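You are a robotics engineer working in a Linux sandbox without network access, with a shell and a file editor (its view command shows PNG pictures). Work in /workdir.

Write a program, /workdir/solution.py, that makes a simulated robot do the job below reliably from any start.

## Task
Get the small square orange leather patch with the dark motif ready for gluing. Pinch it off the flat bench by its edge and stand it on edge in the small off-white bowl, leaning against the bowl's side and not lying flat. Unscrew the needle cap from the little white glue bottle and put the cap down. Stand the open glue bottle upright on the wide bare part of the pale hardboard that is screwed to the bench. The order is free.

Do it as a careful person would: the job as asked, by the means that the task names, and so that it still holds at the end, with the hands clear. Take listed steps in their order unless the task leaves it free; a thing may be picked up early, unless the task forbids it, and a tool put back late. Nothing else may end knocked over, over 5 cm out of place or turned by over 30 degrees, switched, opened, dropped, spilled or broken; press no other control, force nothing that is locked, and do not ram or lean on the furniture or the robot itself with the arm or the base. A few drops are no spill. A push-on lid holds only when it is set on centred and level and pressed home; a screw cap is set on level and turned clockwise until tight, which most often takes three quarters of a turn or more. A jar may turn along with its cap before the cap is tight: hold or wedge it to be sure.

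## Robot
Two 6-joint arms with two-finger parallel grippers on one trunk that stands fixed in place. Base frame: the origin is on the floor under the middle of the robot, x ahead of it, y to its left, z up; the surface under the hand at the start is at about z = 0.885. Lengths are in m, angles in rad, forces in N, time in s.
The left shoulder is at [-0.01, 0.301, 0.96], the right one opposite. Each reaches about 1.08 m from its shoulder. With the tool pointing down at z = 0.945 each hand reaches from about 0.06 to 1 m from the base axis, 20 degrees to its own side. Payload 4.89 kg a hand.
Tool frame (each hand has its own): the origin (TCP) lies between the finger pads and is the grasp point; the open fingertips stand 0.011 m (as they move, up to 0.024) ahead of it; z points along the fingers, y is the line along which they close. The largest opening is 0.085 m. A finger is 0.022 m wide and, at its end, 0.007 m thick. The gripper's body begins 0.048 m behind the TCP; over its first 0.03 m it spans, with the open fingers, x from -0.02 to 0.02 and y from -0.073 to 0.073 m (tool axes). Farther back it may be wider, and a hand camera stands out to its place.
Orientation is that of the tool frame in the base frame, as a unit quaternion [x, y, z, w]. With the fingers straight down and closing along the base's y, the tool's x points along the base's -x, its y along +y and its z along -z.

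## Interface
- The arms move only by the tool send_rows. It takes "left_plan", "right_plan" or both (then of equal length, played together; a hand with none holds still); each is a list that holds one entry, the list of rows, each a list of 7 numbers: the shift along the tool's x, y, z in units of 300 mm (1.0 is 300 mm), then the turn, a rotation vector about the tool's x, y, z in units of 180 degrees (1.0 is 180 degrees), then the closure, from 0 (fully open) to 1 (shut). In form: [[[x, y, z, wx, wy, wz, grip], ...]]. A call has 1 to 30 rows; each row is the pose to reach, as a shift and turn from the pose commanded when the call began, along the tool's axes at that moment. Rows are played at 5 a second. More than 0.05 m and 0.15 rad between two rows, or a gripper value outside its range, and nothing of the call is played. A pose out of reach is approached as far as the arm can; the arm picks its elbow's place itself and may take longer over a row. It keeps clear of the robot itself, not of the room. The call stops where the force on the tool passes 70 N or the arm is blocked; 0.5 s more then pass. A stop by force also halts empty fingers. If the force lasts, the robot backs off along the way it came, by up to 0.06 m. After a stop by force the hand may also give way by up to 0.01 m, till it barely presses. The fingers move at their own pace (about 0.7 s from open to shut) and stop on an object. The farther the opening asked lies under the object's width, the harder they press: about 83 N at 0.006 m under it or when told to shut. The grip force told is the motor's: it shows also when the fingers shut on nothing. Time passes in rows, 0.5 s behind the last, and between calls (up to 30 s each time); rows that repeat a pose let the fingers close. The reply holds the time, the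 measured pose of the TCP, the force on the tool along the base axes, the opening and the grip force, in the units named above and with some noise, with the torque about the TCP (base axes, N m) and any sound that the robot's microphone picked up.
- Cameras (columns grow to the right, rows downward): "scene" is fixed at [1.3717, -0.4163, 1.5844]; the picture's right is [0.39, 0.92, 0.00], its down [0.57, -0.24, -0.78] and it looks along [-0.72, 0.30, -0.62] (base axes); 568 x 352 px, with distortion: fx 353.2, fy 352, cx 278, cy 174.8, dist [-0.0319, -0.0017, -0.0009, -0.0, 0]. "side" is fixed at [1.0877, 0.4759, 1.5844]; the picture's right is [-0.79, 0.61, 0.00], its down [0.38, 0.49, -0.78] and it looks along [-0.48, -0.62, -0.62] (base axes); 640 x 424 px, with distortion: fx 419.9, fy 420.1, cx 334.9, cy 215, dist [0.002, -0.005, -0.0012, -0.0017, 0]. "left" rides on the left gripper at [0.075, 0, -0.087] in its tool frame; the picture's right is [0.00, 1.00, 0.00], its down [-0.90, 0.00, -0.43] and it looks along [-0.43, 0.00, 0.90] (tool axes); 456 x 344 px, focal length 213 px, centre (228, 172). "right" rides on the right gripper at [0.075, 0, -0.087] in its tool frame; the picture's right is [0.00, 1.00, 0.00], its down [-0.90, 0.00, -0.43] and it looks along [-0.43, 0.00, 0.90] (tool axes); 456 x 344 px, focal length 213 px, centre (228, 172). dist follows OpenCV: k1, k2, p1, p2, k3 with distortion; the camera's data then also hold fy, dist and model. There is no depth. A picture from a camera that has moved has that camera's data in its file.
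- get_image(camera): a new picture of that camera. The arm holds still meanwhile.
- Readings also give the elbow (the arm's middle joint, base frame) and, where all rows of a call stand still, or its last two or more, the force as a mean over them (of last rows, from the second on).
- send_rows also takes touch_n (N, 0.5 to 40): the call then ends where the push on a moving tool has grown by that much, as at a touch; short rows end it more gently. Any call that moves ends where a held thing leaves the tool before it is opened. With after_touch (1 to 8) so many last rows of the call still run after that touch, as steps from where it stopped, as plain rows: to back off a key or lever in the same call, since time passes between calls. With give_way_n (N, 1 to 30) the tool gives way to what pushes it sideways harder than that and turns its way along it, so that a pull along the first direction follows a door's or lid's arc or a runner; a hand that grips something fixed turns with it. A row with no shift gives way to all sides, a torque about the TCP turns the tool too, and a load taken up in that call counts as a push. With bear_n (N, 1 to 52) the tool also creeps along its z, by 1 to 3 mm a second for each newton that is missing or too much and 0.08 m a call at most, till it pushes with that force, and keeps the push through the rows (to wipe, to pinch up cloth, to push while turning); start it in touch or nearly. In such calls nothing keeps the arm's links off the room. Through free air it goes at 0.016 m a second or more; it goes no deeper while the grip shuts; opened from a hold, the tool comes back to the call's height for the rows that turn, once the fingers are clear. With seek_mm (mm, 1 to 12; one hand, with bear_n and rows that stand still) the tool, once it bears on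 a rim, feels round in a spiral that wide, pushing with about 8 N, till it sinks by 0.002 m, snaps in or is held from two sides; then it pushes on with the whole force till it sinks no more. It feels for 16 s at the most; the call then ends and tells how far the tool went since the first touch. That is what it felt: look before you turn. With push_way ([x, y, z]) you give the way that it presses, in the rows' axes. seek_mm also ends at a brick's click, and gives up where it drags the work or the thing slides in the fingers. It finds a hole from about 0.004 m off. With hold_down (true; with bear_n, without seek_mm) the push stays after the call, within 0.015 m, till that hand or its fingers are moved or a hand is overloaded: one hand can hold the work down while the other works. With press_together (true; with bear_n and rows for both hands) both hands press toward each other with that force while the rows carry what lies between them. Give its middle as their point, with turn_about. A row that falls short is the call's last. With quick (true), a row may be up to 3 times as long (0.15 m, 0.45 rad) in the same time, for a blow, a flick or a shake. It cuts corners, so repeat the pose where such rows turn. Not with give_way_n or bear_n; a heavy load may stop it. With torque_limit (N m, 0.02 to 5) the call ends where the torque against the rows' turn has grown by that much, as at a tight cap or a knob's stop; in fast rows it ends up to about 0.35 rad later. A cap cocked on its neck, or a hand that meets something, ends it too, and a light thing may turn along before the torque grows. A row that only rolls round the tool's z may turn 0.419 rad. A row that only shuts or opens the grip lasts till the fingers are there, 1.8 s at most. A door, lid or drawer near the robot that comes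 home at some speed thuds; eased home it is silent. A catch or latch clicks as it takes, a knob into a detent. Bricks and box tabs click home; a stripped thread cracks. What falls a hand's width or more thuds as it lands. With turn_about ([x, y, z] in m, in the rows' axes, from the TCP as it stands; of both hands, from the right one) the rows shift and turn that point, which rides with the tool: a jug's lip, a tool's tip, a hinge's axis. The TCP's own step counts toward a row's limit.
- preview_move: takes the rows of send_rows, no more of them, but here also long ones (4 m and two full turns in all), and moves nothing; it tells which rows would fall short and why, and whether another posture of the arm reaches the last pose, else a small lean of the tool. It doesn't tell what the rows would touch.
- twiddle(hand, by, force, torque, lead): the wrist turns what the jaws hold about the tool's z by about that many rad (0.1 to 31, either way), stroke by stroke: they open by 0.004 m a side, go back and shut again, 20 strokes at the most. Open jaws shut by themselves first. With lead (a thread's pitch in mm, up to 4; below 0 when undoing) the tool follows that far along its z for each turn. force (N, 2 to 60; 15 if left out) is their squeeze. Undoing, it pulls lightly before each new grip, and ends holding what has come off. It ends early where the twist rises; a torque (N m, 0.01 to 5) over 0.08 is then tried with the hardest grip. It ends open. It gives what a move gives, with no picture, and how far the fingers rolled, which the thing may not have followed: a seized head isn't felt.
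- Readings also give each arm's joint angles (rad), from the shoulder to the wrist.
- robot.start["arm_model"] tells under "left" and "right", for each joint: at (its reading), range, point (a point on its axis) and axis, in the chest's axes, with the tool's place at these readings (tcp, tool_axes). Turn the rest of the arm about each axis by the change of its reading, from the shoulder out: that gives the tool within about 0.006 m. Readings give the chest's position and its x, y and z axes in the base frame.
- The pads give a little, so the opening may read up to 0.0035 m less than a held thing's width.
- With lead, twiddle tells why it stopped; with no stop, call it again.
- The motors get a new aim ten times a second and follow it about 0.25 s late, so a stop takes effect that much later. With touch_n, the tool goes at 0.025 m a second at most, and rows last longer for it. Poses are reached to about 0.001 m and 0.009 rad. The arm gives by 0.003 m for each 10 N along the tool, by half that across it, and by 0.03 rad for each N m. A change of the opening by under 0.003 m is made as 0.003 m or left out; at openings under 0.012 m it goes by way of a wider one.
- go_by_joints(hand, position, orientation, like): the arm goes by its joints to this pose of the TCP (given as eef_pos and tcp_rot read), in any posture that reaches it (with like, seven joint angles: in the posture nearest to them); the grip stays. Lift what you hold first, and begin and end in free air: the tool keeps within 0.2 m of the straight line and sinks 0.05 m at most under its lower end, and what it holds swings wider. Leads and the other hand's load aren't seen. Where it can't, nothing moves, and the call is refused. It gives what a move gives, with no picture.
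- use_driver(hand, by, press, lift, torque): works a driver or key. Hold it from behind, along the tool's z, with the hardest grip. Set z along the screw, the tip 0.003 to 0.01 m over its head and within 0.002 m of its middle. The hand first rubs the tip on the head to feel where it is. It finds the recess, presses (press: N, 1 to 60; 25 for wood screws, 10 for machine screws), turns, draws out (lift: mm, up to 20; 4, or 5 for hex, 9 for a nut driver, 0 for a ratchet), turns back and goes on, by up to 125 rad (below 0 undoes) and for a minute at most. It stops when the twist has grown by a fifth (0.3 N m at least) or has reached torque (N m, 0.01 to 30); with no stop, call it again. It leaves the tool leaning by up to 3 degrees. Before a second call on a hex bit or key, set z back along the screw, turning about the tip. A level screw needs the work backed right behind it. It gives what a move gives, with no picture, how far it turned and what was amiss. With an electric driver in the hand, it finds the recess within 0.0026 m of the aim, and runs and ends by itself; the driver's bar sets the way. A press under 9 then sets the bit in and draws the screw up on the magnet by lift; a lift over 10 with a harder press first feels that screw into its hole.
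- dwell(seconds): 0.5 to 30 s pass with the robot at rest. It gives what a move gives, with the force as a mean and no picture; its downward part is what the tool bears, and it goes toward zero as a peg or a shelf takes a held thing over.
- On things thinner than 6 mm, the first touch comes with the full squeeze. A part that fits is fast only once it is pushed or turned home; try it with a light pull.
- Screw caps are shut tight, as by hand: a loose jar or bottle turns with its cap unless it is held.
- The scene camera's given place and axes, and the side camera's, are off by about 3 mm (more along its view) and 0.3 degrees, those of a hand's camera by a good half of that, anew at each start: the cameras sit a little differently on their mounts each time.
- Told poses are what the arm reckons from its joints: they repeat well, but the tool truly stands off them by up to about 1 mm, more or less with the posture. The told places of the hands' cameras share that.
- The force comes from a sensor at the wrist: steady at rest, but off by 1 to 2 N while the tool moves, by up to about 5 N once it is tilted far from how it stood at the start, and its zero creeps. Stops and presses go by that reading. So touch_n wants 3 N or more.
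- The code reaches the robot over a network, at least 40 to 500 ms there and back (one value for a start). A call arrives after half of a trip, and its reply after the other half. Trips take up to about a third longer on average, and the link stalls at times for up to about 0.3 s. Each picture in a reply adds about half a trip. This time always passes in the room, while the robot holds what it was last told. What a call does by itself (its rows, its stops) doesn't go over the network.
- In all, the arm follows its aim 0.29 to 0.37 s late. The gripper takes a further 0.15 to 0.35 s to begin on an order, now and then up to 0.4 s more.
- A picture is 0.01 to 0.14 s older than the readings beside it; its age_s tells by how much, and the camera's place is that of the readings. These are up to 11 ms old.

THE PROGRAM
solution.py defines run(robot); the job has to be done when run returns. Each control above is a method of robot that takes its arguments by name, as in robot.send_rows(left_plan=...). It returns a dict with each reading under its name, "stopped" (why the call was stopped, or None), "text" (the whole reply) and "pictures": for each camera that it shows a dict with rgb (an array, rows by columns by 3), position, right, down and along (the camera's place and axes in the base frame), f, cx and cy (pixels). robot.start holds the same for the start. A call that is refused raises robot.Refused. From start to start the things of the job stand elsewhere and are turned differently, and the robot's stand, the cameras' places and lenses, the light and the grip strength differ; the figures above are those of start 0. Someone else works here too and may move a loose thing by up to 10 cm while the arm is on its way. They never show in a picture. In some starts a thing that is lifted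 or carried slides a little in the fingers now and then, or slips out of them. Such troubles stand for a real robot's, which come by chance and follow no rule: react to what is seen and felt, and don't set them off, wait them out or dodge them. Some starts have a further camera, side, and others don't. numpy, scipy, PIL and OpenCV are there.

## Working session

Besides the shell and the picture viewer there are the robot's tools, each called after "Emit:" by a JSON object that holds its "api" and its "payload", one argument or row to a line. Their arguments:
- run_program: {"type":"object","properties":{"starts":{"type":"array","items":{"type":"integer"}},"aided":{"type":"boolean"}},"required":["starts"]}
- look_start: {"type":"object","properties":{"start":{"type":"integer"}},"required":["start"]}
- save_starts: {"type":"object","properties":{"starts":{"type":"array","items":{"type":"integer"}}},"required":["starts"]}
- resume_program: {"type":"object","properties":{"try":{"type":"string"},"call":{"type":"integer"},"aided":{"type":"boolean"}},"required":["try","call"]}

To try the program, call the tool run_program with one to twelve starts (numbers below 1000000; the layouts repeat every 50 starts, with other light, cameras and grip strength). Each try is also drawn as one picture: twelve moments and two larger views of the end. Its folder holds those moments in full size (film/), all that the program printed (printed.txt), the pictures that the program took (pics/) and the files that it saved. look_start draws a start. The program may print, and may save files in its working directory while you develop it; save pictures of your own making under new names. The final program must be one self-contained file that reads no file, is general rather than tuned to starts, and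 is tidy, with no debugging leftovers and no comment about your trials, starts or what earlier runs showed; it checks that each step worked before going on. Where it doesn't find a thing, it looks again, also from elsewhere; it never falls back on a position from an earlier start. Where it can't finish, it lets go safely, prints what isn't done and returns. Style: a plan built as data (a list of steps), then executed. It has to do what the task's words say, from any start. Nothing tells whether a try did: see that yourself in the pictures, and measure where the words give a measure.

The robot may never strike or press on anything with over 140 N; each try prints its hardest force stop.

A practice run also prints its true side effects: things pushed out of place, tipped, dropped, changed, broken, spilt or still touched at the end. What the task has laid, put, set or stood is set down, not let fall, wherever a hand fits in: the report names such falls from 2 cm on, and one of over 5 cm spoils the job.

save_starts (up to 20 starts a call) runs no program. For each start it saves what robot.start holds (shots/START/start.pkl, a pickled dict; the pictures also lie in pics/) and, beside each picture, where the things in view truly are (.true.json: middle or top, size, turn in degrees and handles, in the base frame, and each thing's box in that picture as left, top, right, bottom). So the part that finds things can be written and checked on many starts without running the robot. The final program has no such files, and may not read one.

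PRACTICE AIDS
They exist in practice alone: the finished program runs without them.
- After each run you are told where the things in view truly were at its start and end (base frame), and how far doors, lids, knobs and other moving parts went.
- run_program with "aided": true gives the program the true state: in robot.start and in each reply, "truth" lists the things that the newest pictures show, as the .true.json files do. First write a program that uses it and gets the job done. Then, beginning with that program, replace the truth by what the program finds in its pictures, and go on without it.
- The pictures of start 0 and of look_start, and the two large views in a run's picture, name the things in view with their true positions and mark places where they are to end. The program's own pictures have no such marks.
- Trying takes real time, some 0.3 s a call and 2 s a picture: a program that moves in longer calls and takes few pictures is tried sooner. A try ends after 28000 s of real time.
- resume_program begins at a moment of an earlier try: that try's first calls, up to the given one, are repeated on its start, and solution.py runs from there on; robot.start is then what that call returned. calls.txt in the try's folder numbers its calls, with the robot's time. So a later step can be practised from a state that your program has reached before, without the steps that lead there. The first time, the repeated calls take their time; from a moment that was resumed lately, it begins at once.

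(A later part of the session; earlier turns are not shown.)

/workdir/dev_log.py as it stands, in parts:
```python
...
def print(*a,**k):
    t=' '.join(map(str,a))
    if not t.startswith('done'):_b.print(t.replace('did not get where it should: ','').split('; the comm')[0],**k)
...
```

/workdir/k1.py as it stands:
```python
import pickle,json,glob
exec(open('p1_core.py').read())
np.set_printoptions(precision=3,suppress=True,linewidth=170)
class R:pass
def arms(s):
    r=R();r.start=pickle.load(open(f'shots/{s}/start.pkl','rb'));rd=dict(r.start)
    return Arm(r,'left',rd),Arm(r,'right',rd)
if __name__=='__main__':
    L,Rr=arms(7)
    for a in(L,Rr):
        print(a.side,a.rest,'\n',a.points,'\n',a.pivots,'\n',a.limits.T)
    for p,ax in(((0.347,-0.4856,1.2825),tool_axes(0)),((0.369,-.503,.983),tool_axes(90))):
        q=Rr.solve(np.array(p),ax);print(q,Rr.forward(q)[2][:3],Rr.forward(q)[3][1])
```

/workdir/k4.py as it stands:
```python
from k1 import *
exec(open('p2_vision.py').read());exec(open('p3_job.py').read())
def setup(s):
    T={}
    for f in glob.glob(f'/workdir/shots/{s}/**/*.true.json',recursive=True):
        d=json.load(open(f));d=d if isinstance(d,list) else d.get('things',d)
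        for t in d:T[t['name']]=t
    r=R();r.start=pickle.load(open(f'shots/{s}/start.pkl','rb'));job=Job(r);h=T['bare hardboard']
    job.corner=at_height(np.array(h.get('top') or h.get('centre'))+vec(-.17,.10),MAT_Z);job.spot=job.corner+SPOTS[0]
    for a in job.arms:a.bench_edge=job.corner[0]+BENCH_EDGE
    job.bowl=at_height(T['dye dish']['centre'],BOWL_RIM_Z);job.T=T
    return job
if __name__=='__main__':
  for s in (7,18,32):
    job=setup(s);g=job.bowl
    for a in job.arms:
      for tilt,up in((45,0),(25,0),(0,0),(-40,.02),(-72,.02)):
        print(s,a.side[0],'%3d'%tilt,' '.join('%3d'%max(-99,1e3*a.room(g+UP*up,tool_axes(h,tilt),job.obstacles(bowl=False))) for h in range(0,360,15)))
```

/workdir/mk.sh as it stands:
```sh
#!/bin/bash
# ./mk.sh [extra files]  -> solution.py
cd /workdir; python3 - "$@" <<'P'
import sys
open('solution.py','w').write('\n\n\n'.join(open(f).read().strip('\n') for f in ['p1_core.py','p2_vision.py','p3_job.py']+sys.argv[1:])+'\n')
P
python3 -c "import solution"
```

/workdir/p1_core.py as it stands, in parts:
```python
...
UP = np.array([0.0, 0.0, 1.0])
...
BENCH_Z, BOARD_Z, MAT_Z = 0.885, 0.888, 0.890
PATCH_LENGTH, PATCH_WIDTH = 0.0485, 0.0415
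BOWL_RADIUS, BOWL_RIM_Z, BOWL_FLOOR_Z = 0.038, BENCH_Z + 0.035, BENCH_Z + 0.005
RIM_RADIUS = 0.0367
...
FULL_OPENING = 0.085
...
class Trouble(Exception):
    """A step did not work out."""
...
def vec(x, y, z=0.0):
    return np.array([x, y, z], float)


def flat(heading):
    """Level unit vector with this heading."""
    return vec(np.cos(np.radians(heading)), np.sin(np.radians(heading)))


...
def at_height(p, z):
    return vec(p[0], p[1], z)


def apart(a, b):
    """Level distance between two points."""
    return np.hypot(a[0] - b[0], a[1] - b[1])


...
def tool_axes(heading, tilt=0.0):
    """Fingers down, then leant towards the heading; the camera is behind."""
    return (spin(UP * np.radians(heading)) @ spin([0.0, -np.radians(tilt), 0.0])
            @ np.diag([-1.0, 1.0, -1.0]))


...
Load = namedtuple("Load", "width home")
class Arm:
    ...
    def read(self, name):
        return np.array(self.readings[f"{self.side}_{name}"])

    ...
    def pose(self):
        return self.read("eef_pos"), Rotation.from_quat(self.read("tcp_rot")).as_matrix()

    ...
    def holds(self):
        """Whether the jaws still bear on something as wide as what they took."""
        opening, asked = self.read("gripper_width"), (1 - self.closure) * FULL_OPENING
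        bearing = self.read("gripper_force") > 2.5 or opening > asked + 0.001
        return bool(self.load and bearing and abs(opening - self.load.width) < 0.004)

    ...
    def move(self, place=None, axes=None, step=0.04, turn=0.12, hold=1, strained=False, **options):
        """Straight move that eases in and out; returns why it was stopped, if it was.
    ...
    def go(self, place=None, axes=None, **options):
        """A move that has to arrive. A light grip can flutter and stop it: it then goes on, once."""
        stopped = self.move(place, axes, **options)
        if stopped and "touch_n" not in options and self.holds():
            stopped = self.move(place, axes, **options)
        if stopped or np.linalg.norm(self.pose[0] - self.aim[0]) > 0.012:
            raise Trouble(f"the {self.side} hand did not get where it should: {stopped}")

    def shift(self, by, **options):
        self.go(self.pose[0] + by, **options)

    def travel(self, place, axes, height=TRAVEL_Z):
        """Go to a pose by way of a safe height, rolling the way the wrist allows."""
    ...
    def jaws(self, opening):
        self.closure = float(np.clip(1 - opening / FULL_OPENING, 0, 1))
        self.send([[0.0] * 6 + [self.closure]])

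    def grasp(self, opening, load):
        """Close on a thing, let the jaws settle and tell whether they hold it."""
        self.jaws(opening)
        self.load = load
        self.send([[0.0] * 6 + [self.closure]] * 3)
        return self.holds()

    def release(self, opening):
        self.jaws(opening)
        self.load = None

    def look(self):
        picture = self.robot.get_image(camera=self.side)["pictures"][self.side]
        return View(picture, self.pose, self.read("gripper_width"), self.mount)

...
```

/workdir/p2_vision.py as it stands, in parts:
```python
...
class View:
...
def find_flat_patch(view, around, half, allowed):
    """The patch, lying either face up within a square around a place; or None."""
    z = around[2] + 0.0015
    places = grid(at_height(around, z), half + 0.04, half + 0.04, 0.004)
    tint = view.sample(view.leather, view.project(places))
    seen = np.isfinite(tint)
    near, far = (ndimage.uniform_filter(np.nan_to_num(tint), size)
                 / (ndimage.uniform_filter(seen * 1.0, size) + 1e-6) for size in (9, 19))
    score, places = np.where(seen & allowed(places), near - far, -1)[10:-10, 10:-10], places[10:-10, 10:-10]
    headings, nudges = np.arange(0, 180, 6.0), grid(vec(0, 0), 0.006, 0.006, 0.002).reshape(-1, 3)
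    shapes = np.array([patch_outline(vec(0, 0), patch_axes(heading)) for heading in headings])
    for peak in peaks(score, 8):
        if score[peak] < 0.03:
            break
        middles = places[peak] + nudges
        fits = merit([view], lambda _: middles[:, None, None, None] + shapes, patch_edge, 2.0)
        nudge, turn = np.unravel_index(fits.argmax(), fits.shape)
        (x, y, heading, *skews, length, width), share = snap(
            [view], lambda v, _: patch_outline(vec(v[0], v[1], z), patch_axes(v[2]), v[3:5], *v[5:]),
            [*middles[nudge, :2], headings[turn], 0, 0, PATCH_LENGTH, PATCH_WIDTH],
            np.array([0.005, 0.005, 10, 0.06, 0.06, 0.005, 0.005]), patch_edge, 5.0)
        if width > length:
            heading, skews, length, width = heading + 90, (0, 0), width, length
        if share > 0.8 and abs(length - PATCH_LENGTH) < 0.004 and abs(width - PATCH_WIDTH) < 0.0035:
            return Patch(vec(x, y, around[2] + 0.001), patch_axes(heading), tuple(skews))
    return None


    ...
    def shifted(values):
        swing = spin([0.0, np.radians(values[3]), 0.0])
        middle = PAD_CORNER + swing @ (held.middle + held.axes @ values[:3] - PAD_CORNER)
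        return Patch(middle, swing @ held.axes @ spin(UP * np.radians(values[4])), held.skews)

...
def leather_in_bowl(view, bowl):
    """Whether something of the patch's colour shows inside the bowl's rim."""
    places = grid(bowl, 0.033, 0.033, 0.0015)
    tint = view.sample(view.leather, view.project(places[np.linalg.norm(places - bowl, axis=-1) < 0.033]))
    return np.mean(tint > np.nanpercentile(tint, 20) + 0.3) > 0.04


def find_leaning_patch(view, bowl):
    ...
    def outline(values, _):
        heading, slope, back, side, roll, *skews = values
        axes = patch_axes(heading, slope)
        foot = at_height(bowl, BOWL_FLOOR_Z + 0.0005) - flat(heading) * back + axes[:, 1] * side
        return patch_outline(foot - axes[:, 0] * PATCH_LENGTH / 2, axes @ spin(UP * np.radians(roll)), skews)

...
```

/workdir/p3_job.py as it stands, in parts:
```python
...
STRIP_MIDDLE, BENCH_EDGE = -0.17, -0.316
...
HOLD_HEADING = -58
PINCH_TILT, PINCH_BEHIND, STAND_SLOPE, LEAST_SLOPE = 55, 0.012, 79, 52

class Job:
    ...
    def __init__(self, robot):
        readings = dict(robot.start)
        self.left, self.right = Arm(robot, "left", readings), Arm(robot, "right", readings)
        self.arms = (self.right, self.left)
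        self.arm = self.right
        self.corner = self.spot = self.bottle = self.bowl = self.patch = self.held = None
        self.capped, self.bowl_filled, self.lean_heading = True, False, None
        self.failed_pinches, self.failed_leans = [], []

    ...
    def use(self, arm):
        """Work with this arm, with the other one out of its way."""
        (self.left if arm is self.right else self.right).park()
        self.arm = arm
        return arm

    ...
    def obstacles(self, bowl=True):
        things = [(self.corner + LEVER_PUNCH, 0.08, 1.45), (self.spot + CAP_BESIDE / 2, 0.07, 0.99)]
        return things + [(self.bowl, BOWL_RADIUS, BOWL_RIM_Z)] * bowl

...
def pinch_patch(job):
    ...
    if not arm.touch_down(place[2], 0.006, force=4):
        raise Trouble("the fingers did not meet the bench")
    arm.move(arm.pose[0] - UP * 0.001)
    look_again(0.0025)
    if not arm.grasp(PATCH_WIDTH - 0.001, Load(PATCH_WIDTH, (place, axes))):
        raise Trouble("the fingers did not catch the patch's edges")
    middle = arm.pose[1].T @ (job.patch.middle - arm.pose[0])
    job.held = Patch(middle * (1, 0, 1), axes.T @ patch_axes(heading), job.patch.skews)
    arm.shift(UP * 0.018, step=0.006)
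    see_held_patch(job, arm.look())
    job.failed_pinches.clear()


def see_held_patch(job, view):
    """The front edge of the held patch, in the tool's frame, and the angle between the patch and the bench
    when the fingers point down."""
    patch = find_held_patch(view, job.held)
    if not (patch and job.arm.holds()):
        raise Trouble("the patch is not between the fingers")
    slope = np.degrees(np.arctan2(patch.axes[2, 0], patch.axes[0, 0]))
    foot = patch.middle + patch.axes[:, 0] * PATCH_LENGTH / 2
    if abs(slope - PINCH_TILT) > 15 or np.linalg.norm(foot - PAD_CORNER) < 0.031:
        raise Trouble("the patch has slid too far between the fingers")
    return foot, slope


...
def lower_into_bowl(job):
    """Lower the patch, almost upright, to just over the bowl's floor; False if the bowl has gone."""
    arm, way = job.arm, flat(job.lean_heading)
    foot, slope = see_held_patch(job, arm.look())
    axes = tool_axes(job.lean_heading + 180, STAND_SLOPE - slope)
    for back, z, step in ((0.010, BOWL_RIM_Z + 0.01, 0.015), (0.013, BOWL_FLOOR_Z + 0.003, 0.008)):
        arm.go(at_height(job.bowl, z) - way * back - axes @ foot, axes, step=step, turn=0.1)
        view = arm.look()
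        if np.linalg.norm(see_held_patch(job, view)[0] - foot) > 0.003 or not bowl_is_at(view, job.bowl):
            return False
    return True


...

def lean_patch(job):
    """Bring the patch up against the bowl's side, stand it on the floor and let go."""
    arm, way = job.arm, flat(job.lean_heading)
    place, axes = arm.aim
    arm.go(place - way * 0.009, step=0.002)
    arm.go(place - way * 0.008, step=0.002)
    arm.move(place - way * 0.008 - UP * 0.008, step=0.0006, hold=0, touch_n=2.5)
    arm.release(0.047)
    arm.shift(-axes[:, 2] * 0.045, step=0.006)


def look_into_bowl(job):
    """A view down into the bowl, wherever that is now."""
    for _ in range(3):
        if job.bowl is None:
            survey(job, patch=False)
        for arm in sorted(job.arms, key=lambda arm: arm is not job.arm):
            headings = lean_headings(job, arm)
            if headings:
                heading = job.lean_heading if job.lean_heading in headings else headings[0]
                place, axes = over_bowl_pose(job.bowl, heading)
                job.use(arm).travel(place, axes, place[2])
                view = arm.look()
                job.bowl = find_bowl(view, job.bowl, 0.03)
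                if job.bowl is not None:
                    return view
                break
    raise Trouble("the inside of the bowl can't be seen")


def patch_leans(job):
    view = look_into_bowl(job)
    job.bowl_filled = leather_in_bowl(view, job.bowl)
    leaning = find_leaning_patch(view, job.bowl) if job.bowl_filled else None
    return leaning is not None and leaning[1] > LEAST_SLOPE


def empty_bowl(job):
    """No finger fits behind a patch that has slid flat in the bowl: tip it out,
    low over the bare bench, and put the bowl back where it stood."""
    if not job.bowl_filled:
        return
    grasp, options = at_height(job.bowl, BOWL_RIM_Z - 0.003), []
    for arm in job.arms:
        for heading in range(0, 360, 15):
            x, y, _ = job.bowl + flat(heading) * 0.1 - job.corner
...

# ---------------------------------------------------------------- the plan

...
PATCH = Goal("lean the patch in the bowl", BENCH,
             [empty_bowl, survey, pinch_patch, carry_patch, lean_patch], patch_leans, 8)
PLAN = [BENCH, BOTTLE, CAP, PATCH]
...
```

View /workdir/v/a.png

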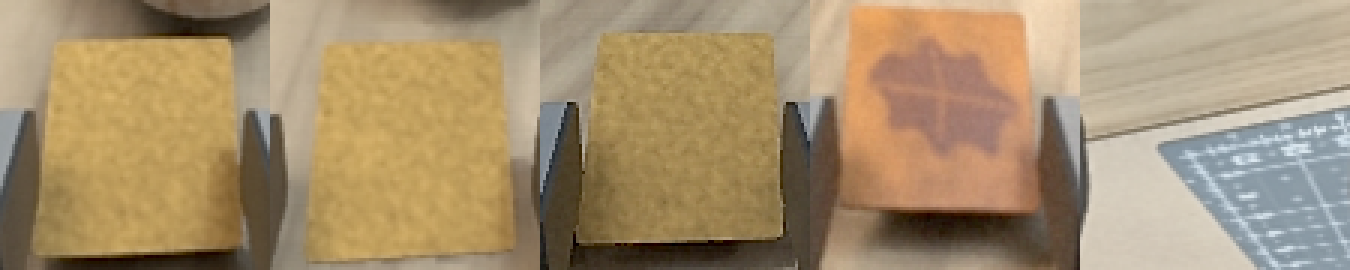

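```bash
cd /workdir && cp p3_job.py v/p3_old.py && python3 - <<'P'
import re
def sub(f,a,b):
    s=open(f).read();assert s.count(a)==1,(f,a,s.count(a));open(f,'w').write(s.replace(a,b))
sub('p1_core.py',"BOWL_FLOOR_Z = 0.038, BENCH_Z + 0.035, BENCH_Z + 0.005","BOWL_FLOOR_Z = 0.038, BENCH_Z + 0.035, BENCH_Z + 0.0045")
sub('p2_vision.py',"""patch_edge, 5.0)
    return shifted(values) if share""","""patch_edge, 5.0)
    if abs(values[3]) < 4:  # so small a swing hardly shows, and is more likely none
        values[3] *= 0.3
    return shifted(values) if share""")
sub('p2_vision.py',"at_height(bowl, BOWL_FLOOR_Z + 0.0005)","at_height(bowl, BOWL_FLOOR_Z + 0.001)")
f='p3_job.py'
sub(f,"= 55, 0.012, 79, 52","= 55, 0.015, 77.5, 58")
sub(f,"self.corner = self.spot = self.bottle = self.bowl = self.patch = self.held = None","self.corner = self.spot = self.bottle = self.bowl = self.bowl_home = self.patch = self.held = None")
sub(f,"""    arm.shift(UP * 0.018, step=0.006)
    see_held_patch(job, arm.look())
    job.failed_pinches.clear()
""","""    arm.shift(UP * 0.018, step=0.006)
    if not arm.holds():
        raise Trouble("the patch stayed on the bench")
""")
sub(f,"""            see_held_patch(job, view)
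            seen""","""            see_held_patch(job, view)
            job.failed_pinches.clear()
            seen""")
sub(f,"< 0.031:","< 0.034:")
sub(f,"(0.013, BOWL_FLOOR_Z + 0.003, 0.008)","(0.012, BOWL_FLOOR_Z + 0.002, 0.008)")
s=open(f).read()
a=s.index('def lean_patch');b=s.index('def look_into_bowl')
s=s[:a]+'''def lean_patch(job):
    """Bring the patch up against the bowl's side, which centres the bowl on it, and stand it on
    the floor. The jaws open only a little, so that they stay clear of the rim."""
    arm = job.arm
    place, axes = arm.aim
    place = place - flat(job.lean_heading) * 0.012
    arm.go(place, step=0.002)
    if not arm.move(place - UP * 0.009, step=0.0006, hold=0, strained=True, touch_n=2.5):
        arm.move(arm.pose[0] + UP * 0.0005)
    arm.release(PATCH_WIDTH + 0.0021)
    arm.shift(-axes[:, 2] * 0.035, step=0.005)


'''+s[b:]
a=s.index('def empty_bowl');b=s.index('# ---------------------------------------------------------------- the plan')
s=s[:a]+'''# ---------------------------------------------------------------- a patch that has slid flat

def bowl_pose(bowl, heading, tilt):
    axes = tool_axes(heading, tilt)
    return at_height(bowl, BOWL_RIM_Z - 0.003) + axes[:, 2] * 0.002, axes


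def room_with_bowl(job, arm, heading, stations):
    """Least room at the stations (place of the bowl, lift, tilt), and over the first and the last one."""
    stations = [*stations, *[(bowl, 0.1, tilt) for bowl, _, tilt in (stations[0], stations[-1])]]
    least = 0.03
    for bowl, lift, tilt in stations:
        place, axes = bowl_pose(bowl, heading, tilt)
        least = min(least, arm.room(place + UP * lift, axes, job.obstacles(bowl=False)))
        if least < 0:
            break
    return least


def move_bowl(job, arm, heading, stations):
    """Grip the bowl across its rim at the first station, take it through the others and set it down."""
    poses = [bowl_pose(bowl, heading, tilt) for bowl, _, tilt in stations]
    place, axes = poses[0]
    job.use(arm).jaws(FULL_OPENING)
    arm.travel(place - axes[:, 2] * 0.07, axes)
    arm.go(place, step=0.005, touch_n=6)
    if not arm.grasp(0.069, Load(2 * BOWL_RADIUS, poses[0])):
        raise Trouble("the hand did not get hold of the bowl")
    for (place, axes), (job.bowl, lift, _) in zip(poses[1:-1], stations[1:-1]):
        arm.go(place + UP * lift, axes, step=0.012, turn=0.1, hold=2)
    place, axes = poses[-1]
    arm.move(place - UP * 0.001, step=0.003, touch_n=20)
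    arm.release(FULL_OPENING)
    arm.shift(-axes[:, 2] * 0.07, step=0.01)


def shift_bowl(job, goal):
    options = []
    for tilt in (0, 30):
        stations = [(job.bowl, 0, tilt), (job.bowl, 0.008, tilt), (goal, 0.008, tilt), (goal, 0, tilt)]
        options += [(room_with_bowl(job, arm, heading, stations), arm, heading, stations)
                    for arm in job.arms for heading in range(0, 360, 30)]
    room, *best = max(options, key=lambda option: option[0])
    if room <= 0:
        raise Trouble("there is no room to move the bowl")
    move_bowl(job, *best)
    look_into_bowl(job)
    if apart(job.bowl, goal) > 0.015:
        raise Trouble("the bowl did not get to its place")


def best_tipping(job, bowl):
    """Arm, heading and stations to tip the bowl out over the bare strip from this place, or None."""
    options = []
    for heading in range(0, 360, 15):
        ahead, landing = bowl + flat(heading) * 0.06, bowl + flat(heading) * 0.1
        x, y, _ = landing - job.corner
        if (abs(x - STRIP_MIDDLE) < 0.1 and -0.2 < y < 0.55
                and min(apart(point, landing) for point in np.linspace(bowl, job.bowl_home, 9)) > 0.08):
            stations = [(bowl, 0, 45), (bowl, 0.02, 45), (ahead, 0.02, 45), (ahead, 0.02, -15), (ahead, 0.02, -72),
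                        (ahead, 0.035, -72), (bowl, 0.035, 45), (bowl, 0, 45)]
            for arm in job.arms:
                room = room_with_bowl(job, arm, heading, stations)
                if room > 0:
                    options.append((room - 0.1 * abs(x - STRIP_MIDDLE), arm, heading, stations))
    return max(options, key=lambda option: option[0])[1:] if options else None


def empty_bowl(job):
    """No finger fits behind a patch that has slid flat in the bowl: tip it out, low over the
    bare bench. Where the arm has no room for that, the bowl is first moved towards the middle."""
    if not job.bowl_filled:
        return
    if job.bowl_home is None:
        job.bowl_home = job.bowl
    middle = vec(job.corner[0] + STRIP_MIDDLE + 0.03, -0.08, BOWL_RIM_Z)
    places = np.linspace(job.bowl, middle, int(apart(job.bowl, middle) / 0.05) + 2)
    place = next((place for place in places if best_tipping(job, place)), None)
    if place is None:
        raise Trouble("there is no room to tip the patch out of the bowl")
    if apart(place, job.bowl) > 0:
        shift_bowl(job, place)
    move_bowl(job, *(best_tipping(job, job.bowl) or best_tipping(job, place)))
    job.bowl_filled = leather_in_bowl(look_into_bowl(job), job.bowl)
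    if job.bowl_filled:
        raise Trouble("the patch is still in the bowl")


def put_bowl_back(job):
    if job.bowl_home is not None and job.bowl is not None and apart(job.bowl, job.bowl_home) > 0.02:
        shift_bowl(job, job.bowl_home)


'''+s[b:]
s=s.replace("[empty_bowl, survey, pinch_patch","[empty_bowl, put_bowl_back, survey, pinch_patch")
open(f,'w').write(s)
P
cat > k5.py <<'P'
from k4 import *
import time
for s in range(40):
    job=setup(s);job.bowl_home=job.bowl;t=time.time()
    middle = vec(job.corner[0] + STRIP_MIDDLE + 0.03, -0.08, BOWL_RIM_Z)
    places = np.linspace(job.bowl, middle, int(apart(job.bowl, middle) / 0.05) + 2)
    place = next((place for place in places if best_tipping(job, place)), None)
    if place is None:print(s,'NONE');continue
    b=best_tipping(job,place);r=''
    if apart(place,job.bowl)>0:
        r=[round(1e3*max(room_with_bowl(job,a,h,[(job.bowl,0,tl),(place,0,tl)]) for a in job.arms for h in range(0,360,30))) for tl in(0,30)]
    print(s,'%d'%(1e3*apart(place,job.bowl)),b[0].side[0],b[1],r,'%.0fs'%(time.time()-t),end=' | ')
P
python3 k5.py
```

```text
0 0 r 90  0s | 1 0 r 150  1s | 2 0 r 135  1s | 3 0 r 75  0s | 4 0 r 90  1s | 5 0 r 150  1s | 6 0 r 120  1s | 7 95 r 120 [30, 30] 1s | 8 0 r 105  1s | 9 0 r 150  0s | 10 0 r 105  0s | 11 0 r 105  0s | 12 0 r 105  0s | 13 0 r 285  0s | 14 0 r 300  0s | 15 0 r 90  0s | 16 0 r 270  1s | 17 0 r 120  0s | 18 0 r 90  0s | 19 0 r 270  0s | 20 0 r 135  0s | 21 0 r 90  0s | 22 0 r 105  1s | 23 44 r 90 [17, 30] 1s | 24 0 r 330  0s | 25 0 r 135  1s | 26 0 r 105  0s | 27 0 r 240  1s | 28 0 r 105  1s | 29 0 r 300  0s | 30 0 r 135  1s | 31 0 r 105  0s | 32 89 r 120 [3, 30] 1s | 33 0 r 135  1s | 34 0 r 135  1s | 35 0 r 90  1s | 36 0 r 90  0s | 37 0 r 120  0s | 38 0 r 285  0s | 39 0 r 315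  1s | 
```

```bash
cd /workdir && cat > sub.py <<'P'
def sub(f,a,b):
    s=open(f).read();assert s.count(a)==1,(f,a,s.count(a));open(f,'w').write(s.replace(a,b))
P
python3 - <<'P'
from sub import sub
f='p3_job.py'
sub(f,"""    for (place, axes), (job.bowl, lift, _) in zip(poses[1:-1], stations[1:-1]):
        arm.go(place + UP * lift, axes, step=0.012, turn=0.1, hold=2)
""","""    for (place, axes), (bowl, lift, _) in zip(poses[1:-1], stations[1:-1]):
        arm.go(place + UP * lift, axes, step=0.012, turn=0.1, hold=2)
        job.bowl = bowl
""")
sub(f,"""def patch_leans(job):
    view =""","""def patch_leans(job):
    job.bowl_filled = False
    view =""")
P
./mk.sh dev_log.py
```

```text
(no output)
```

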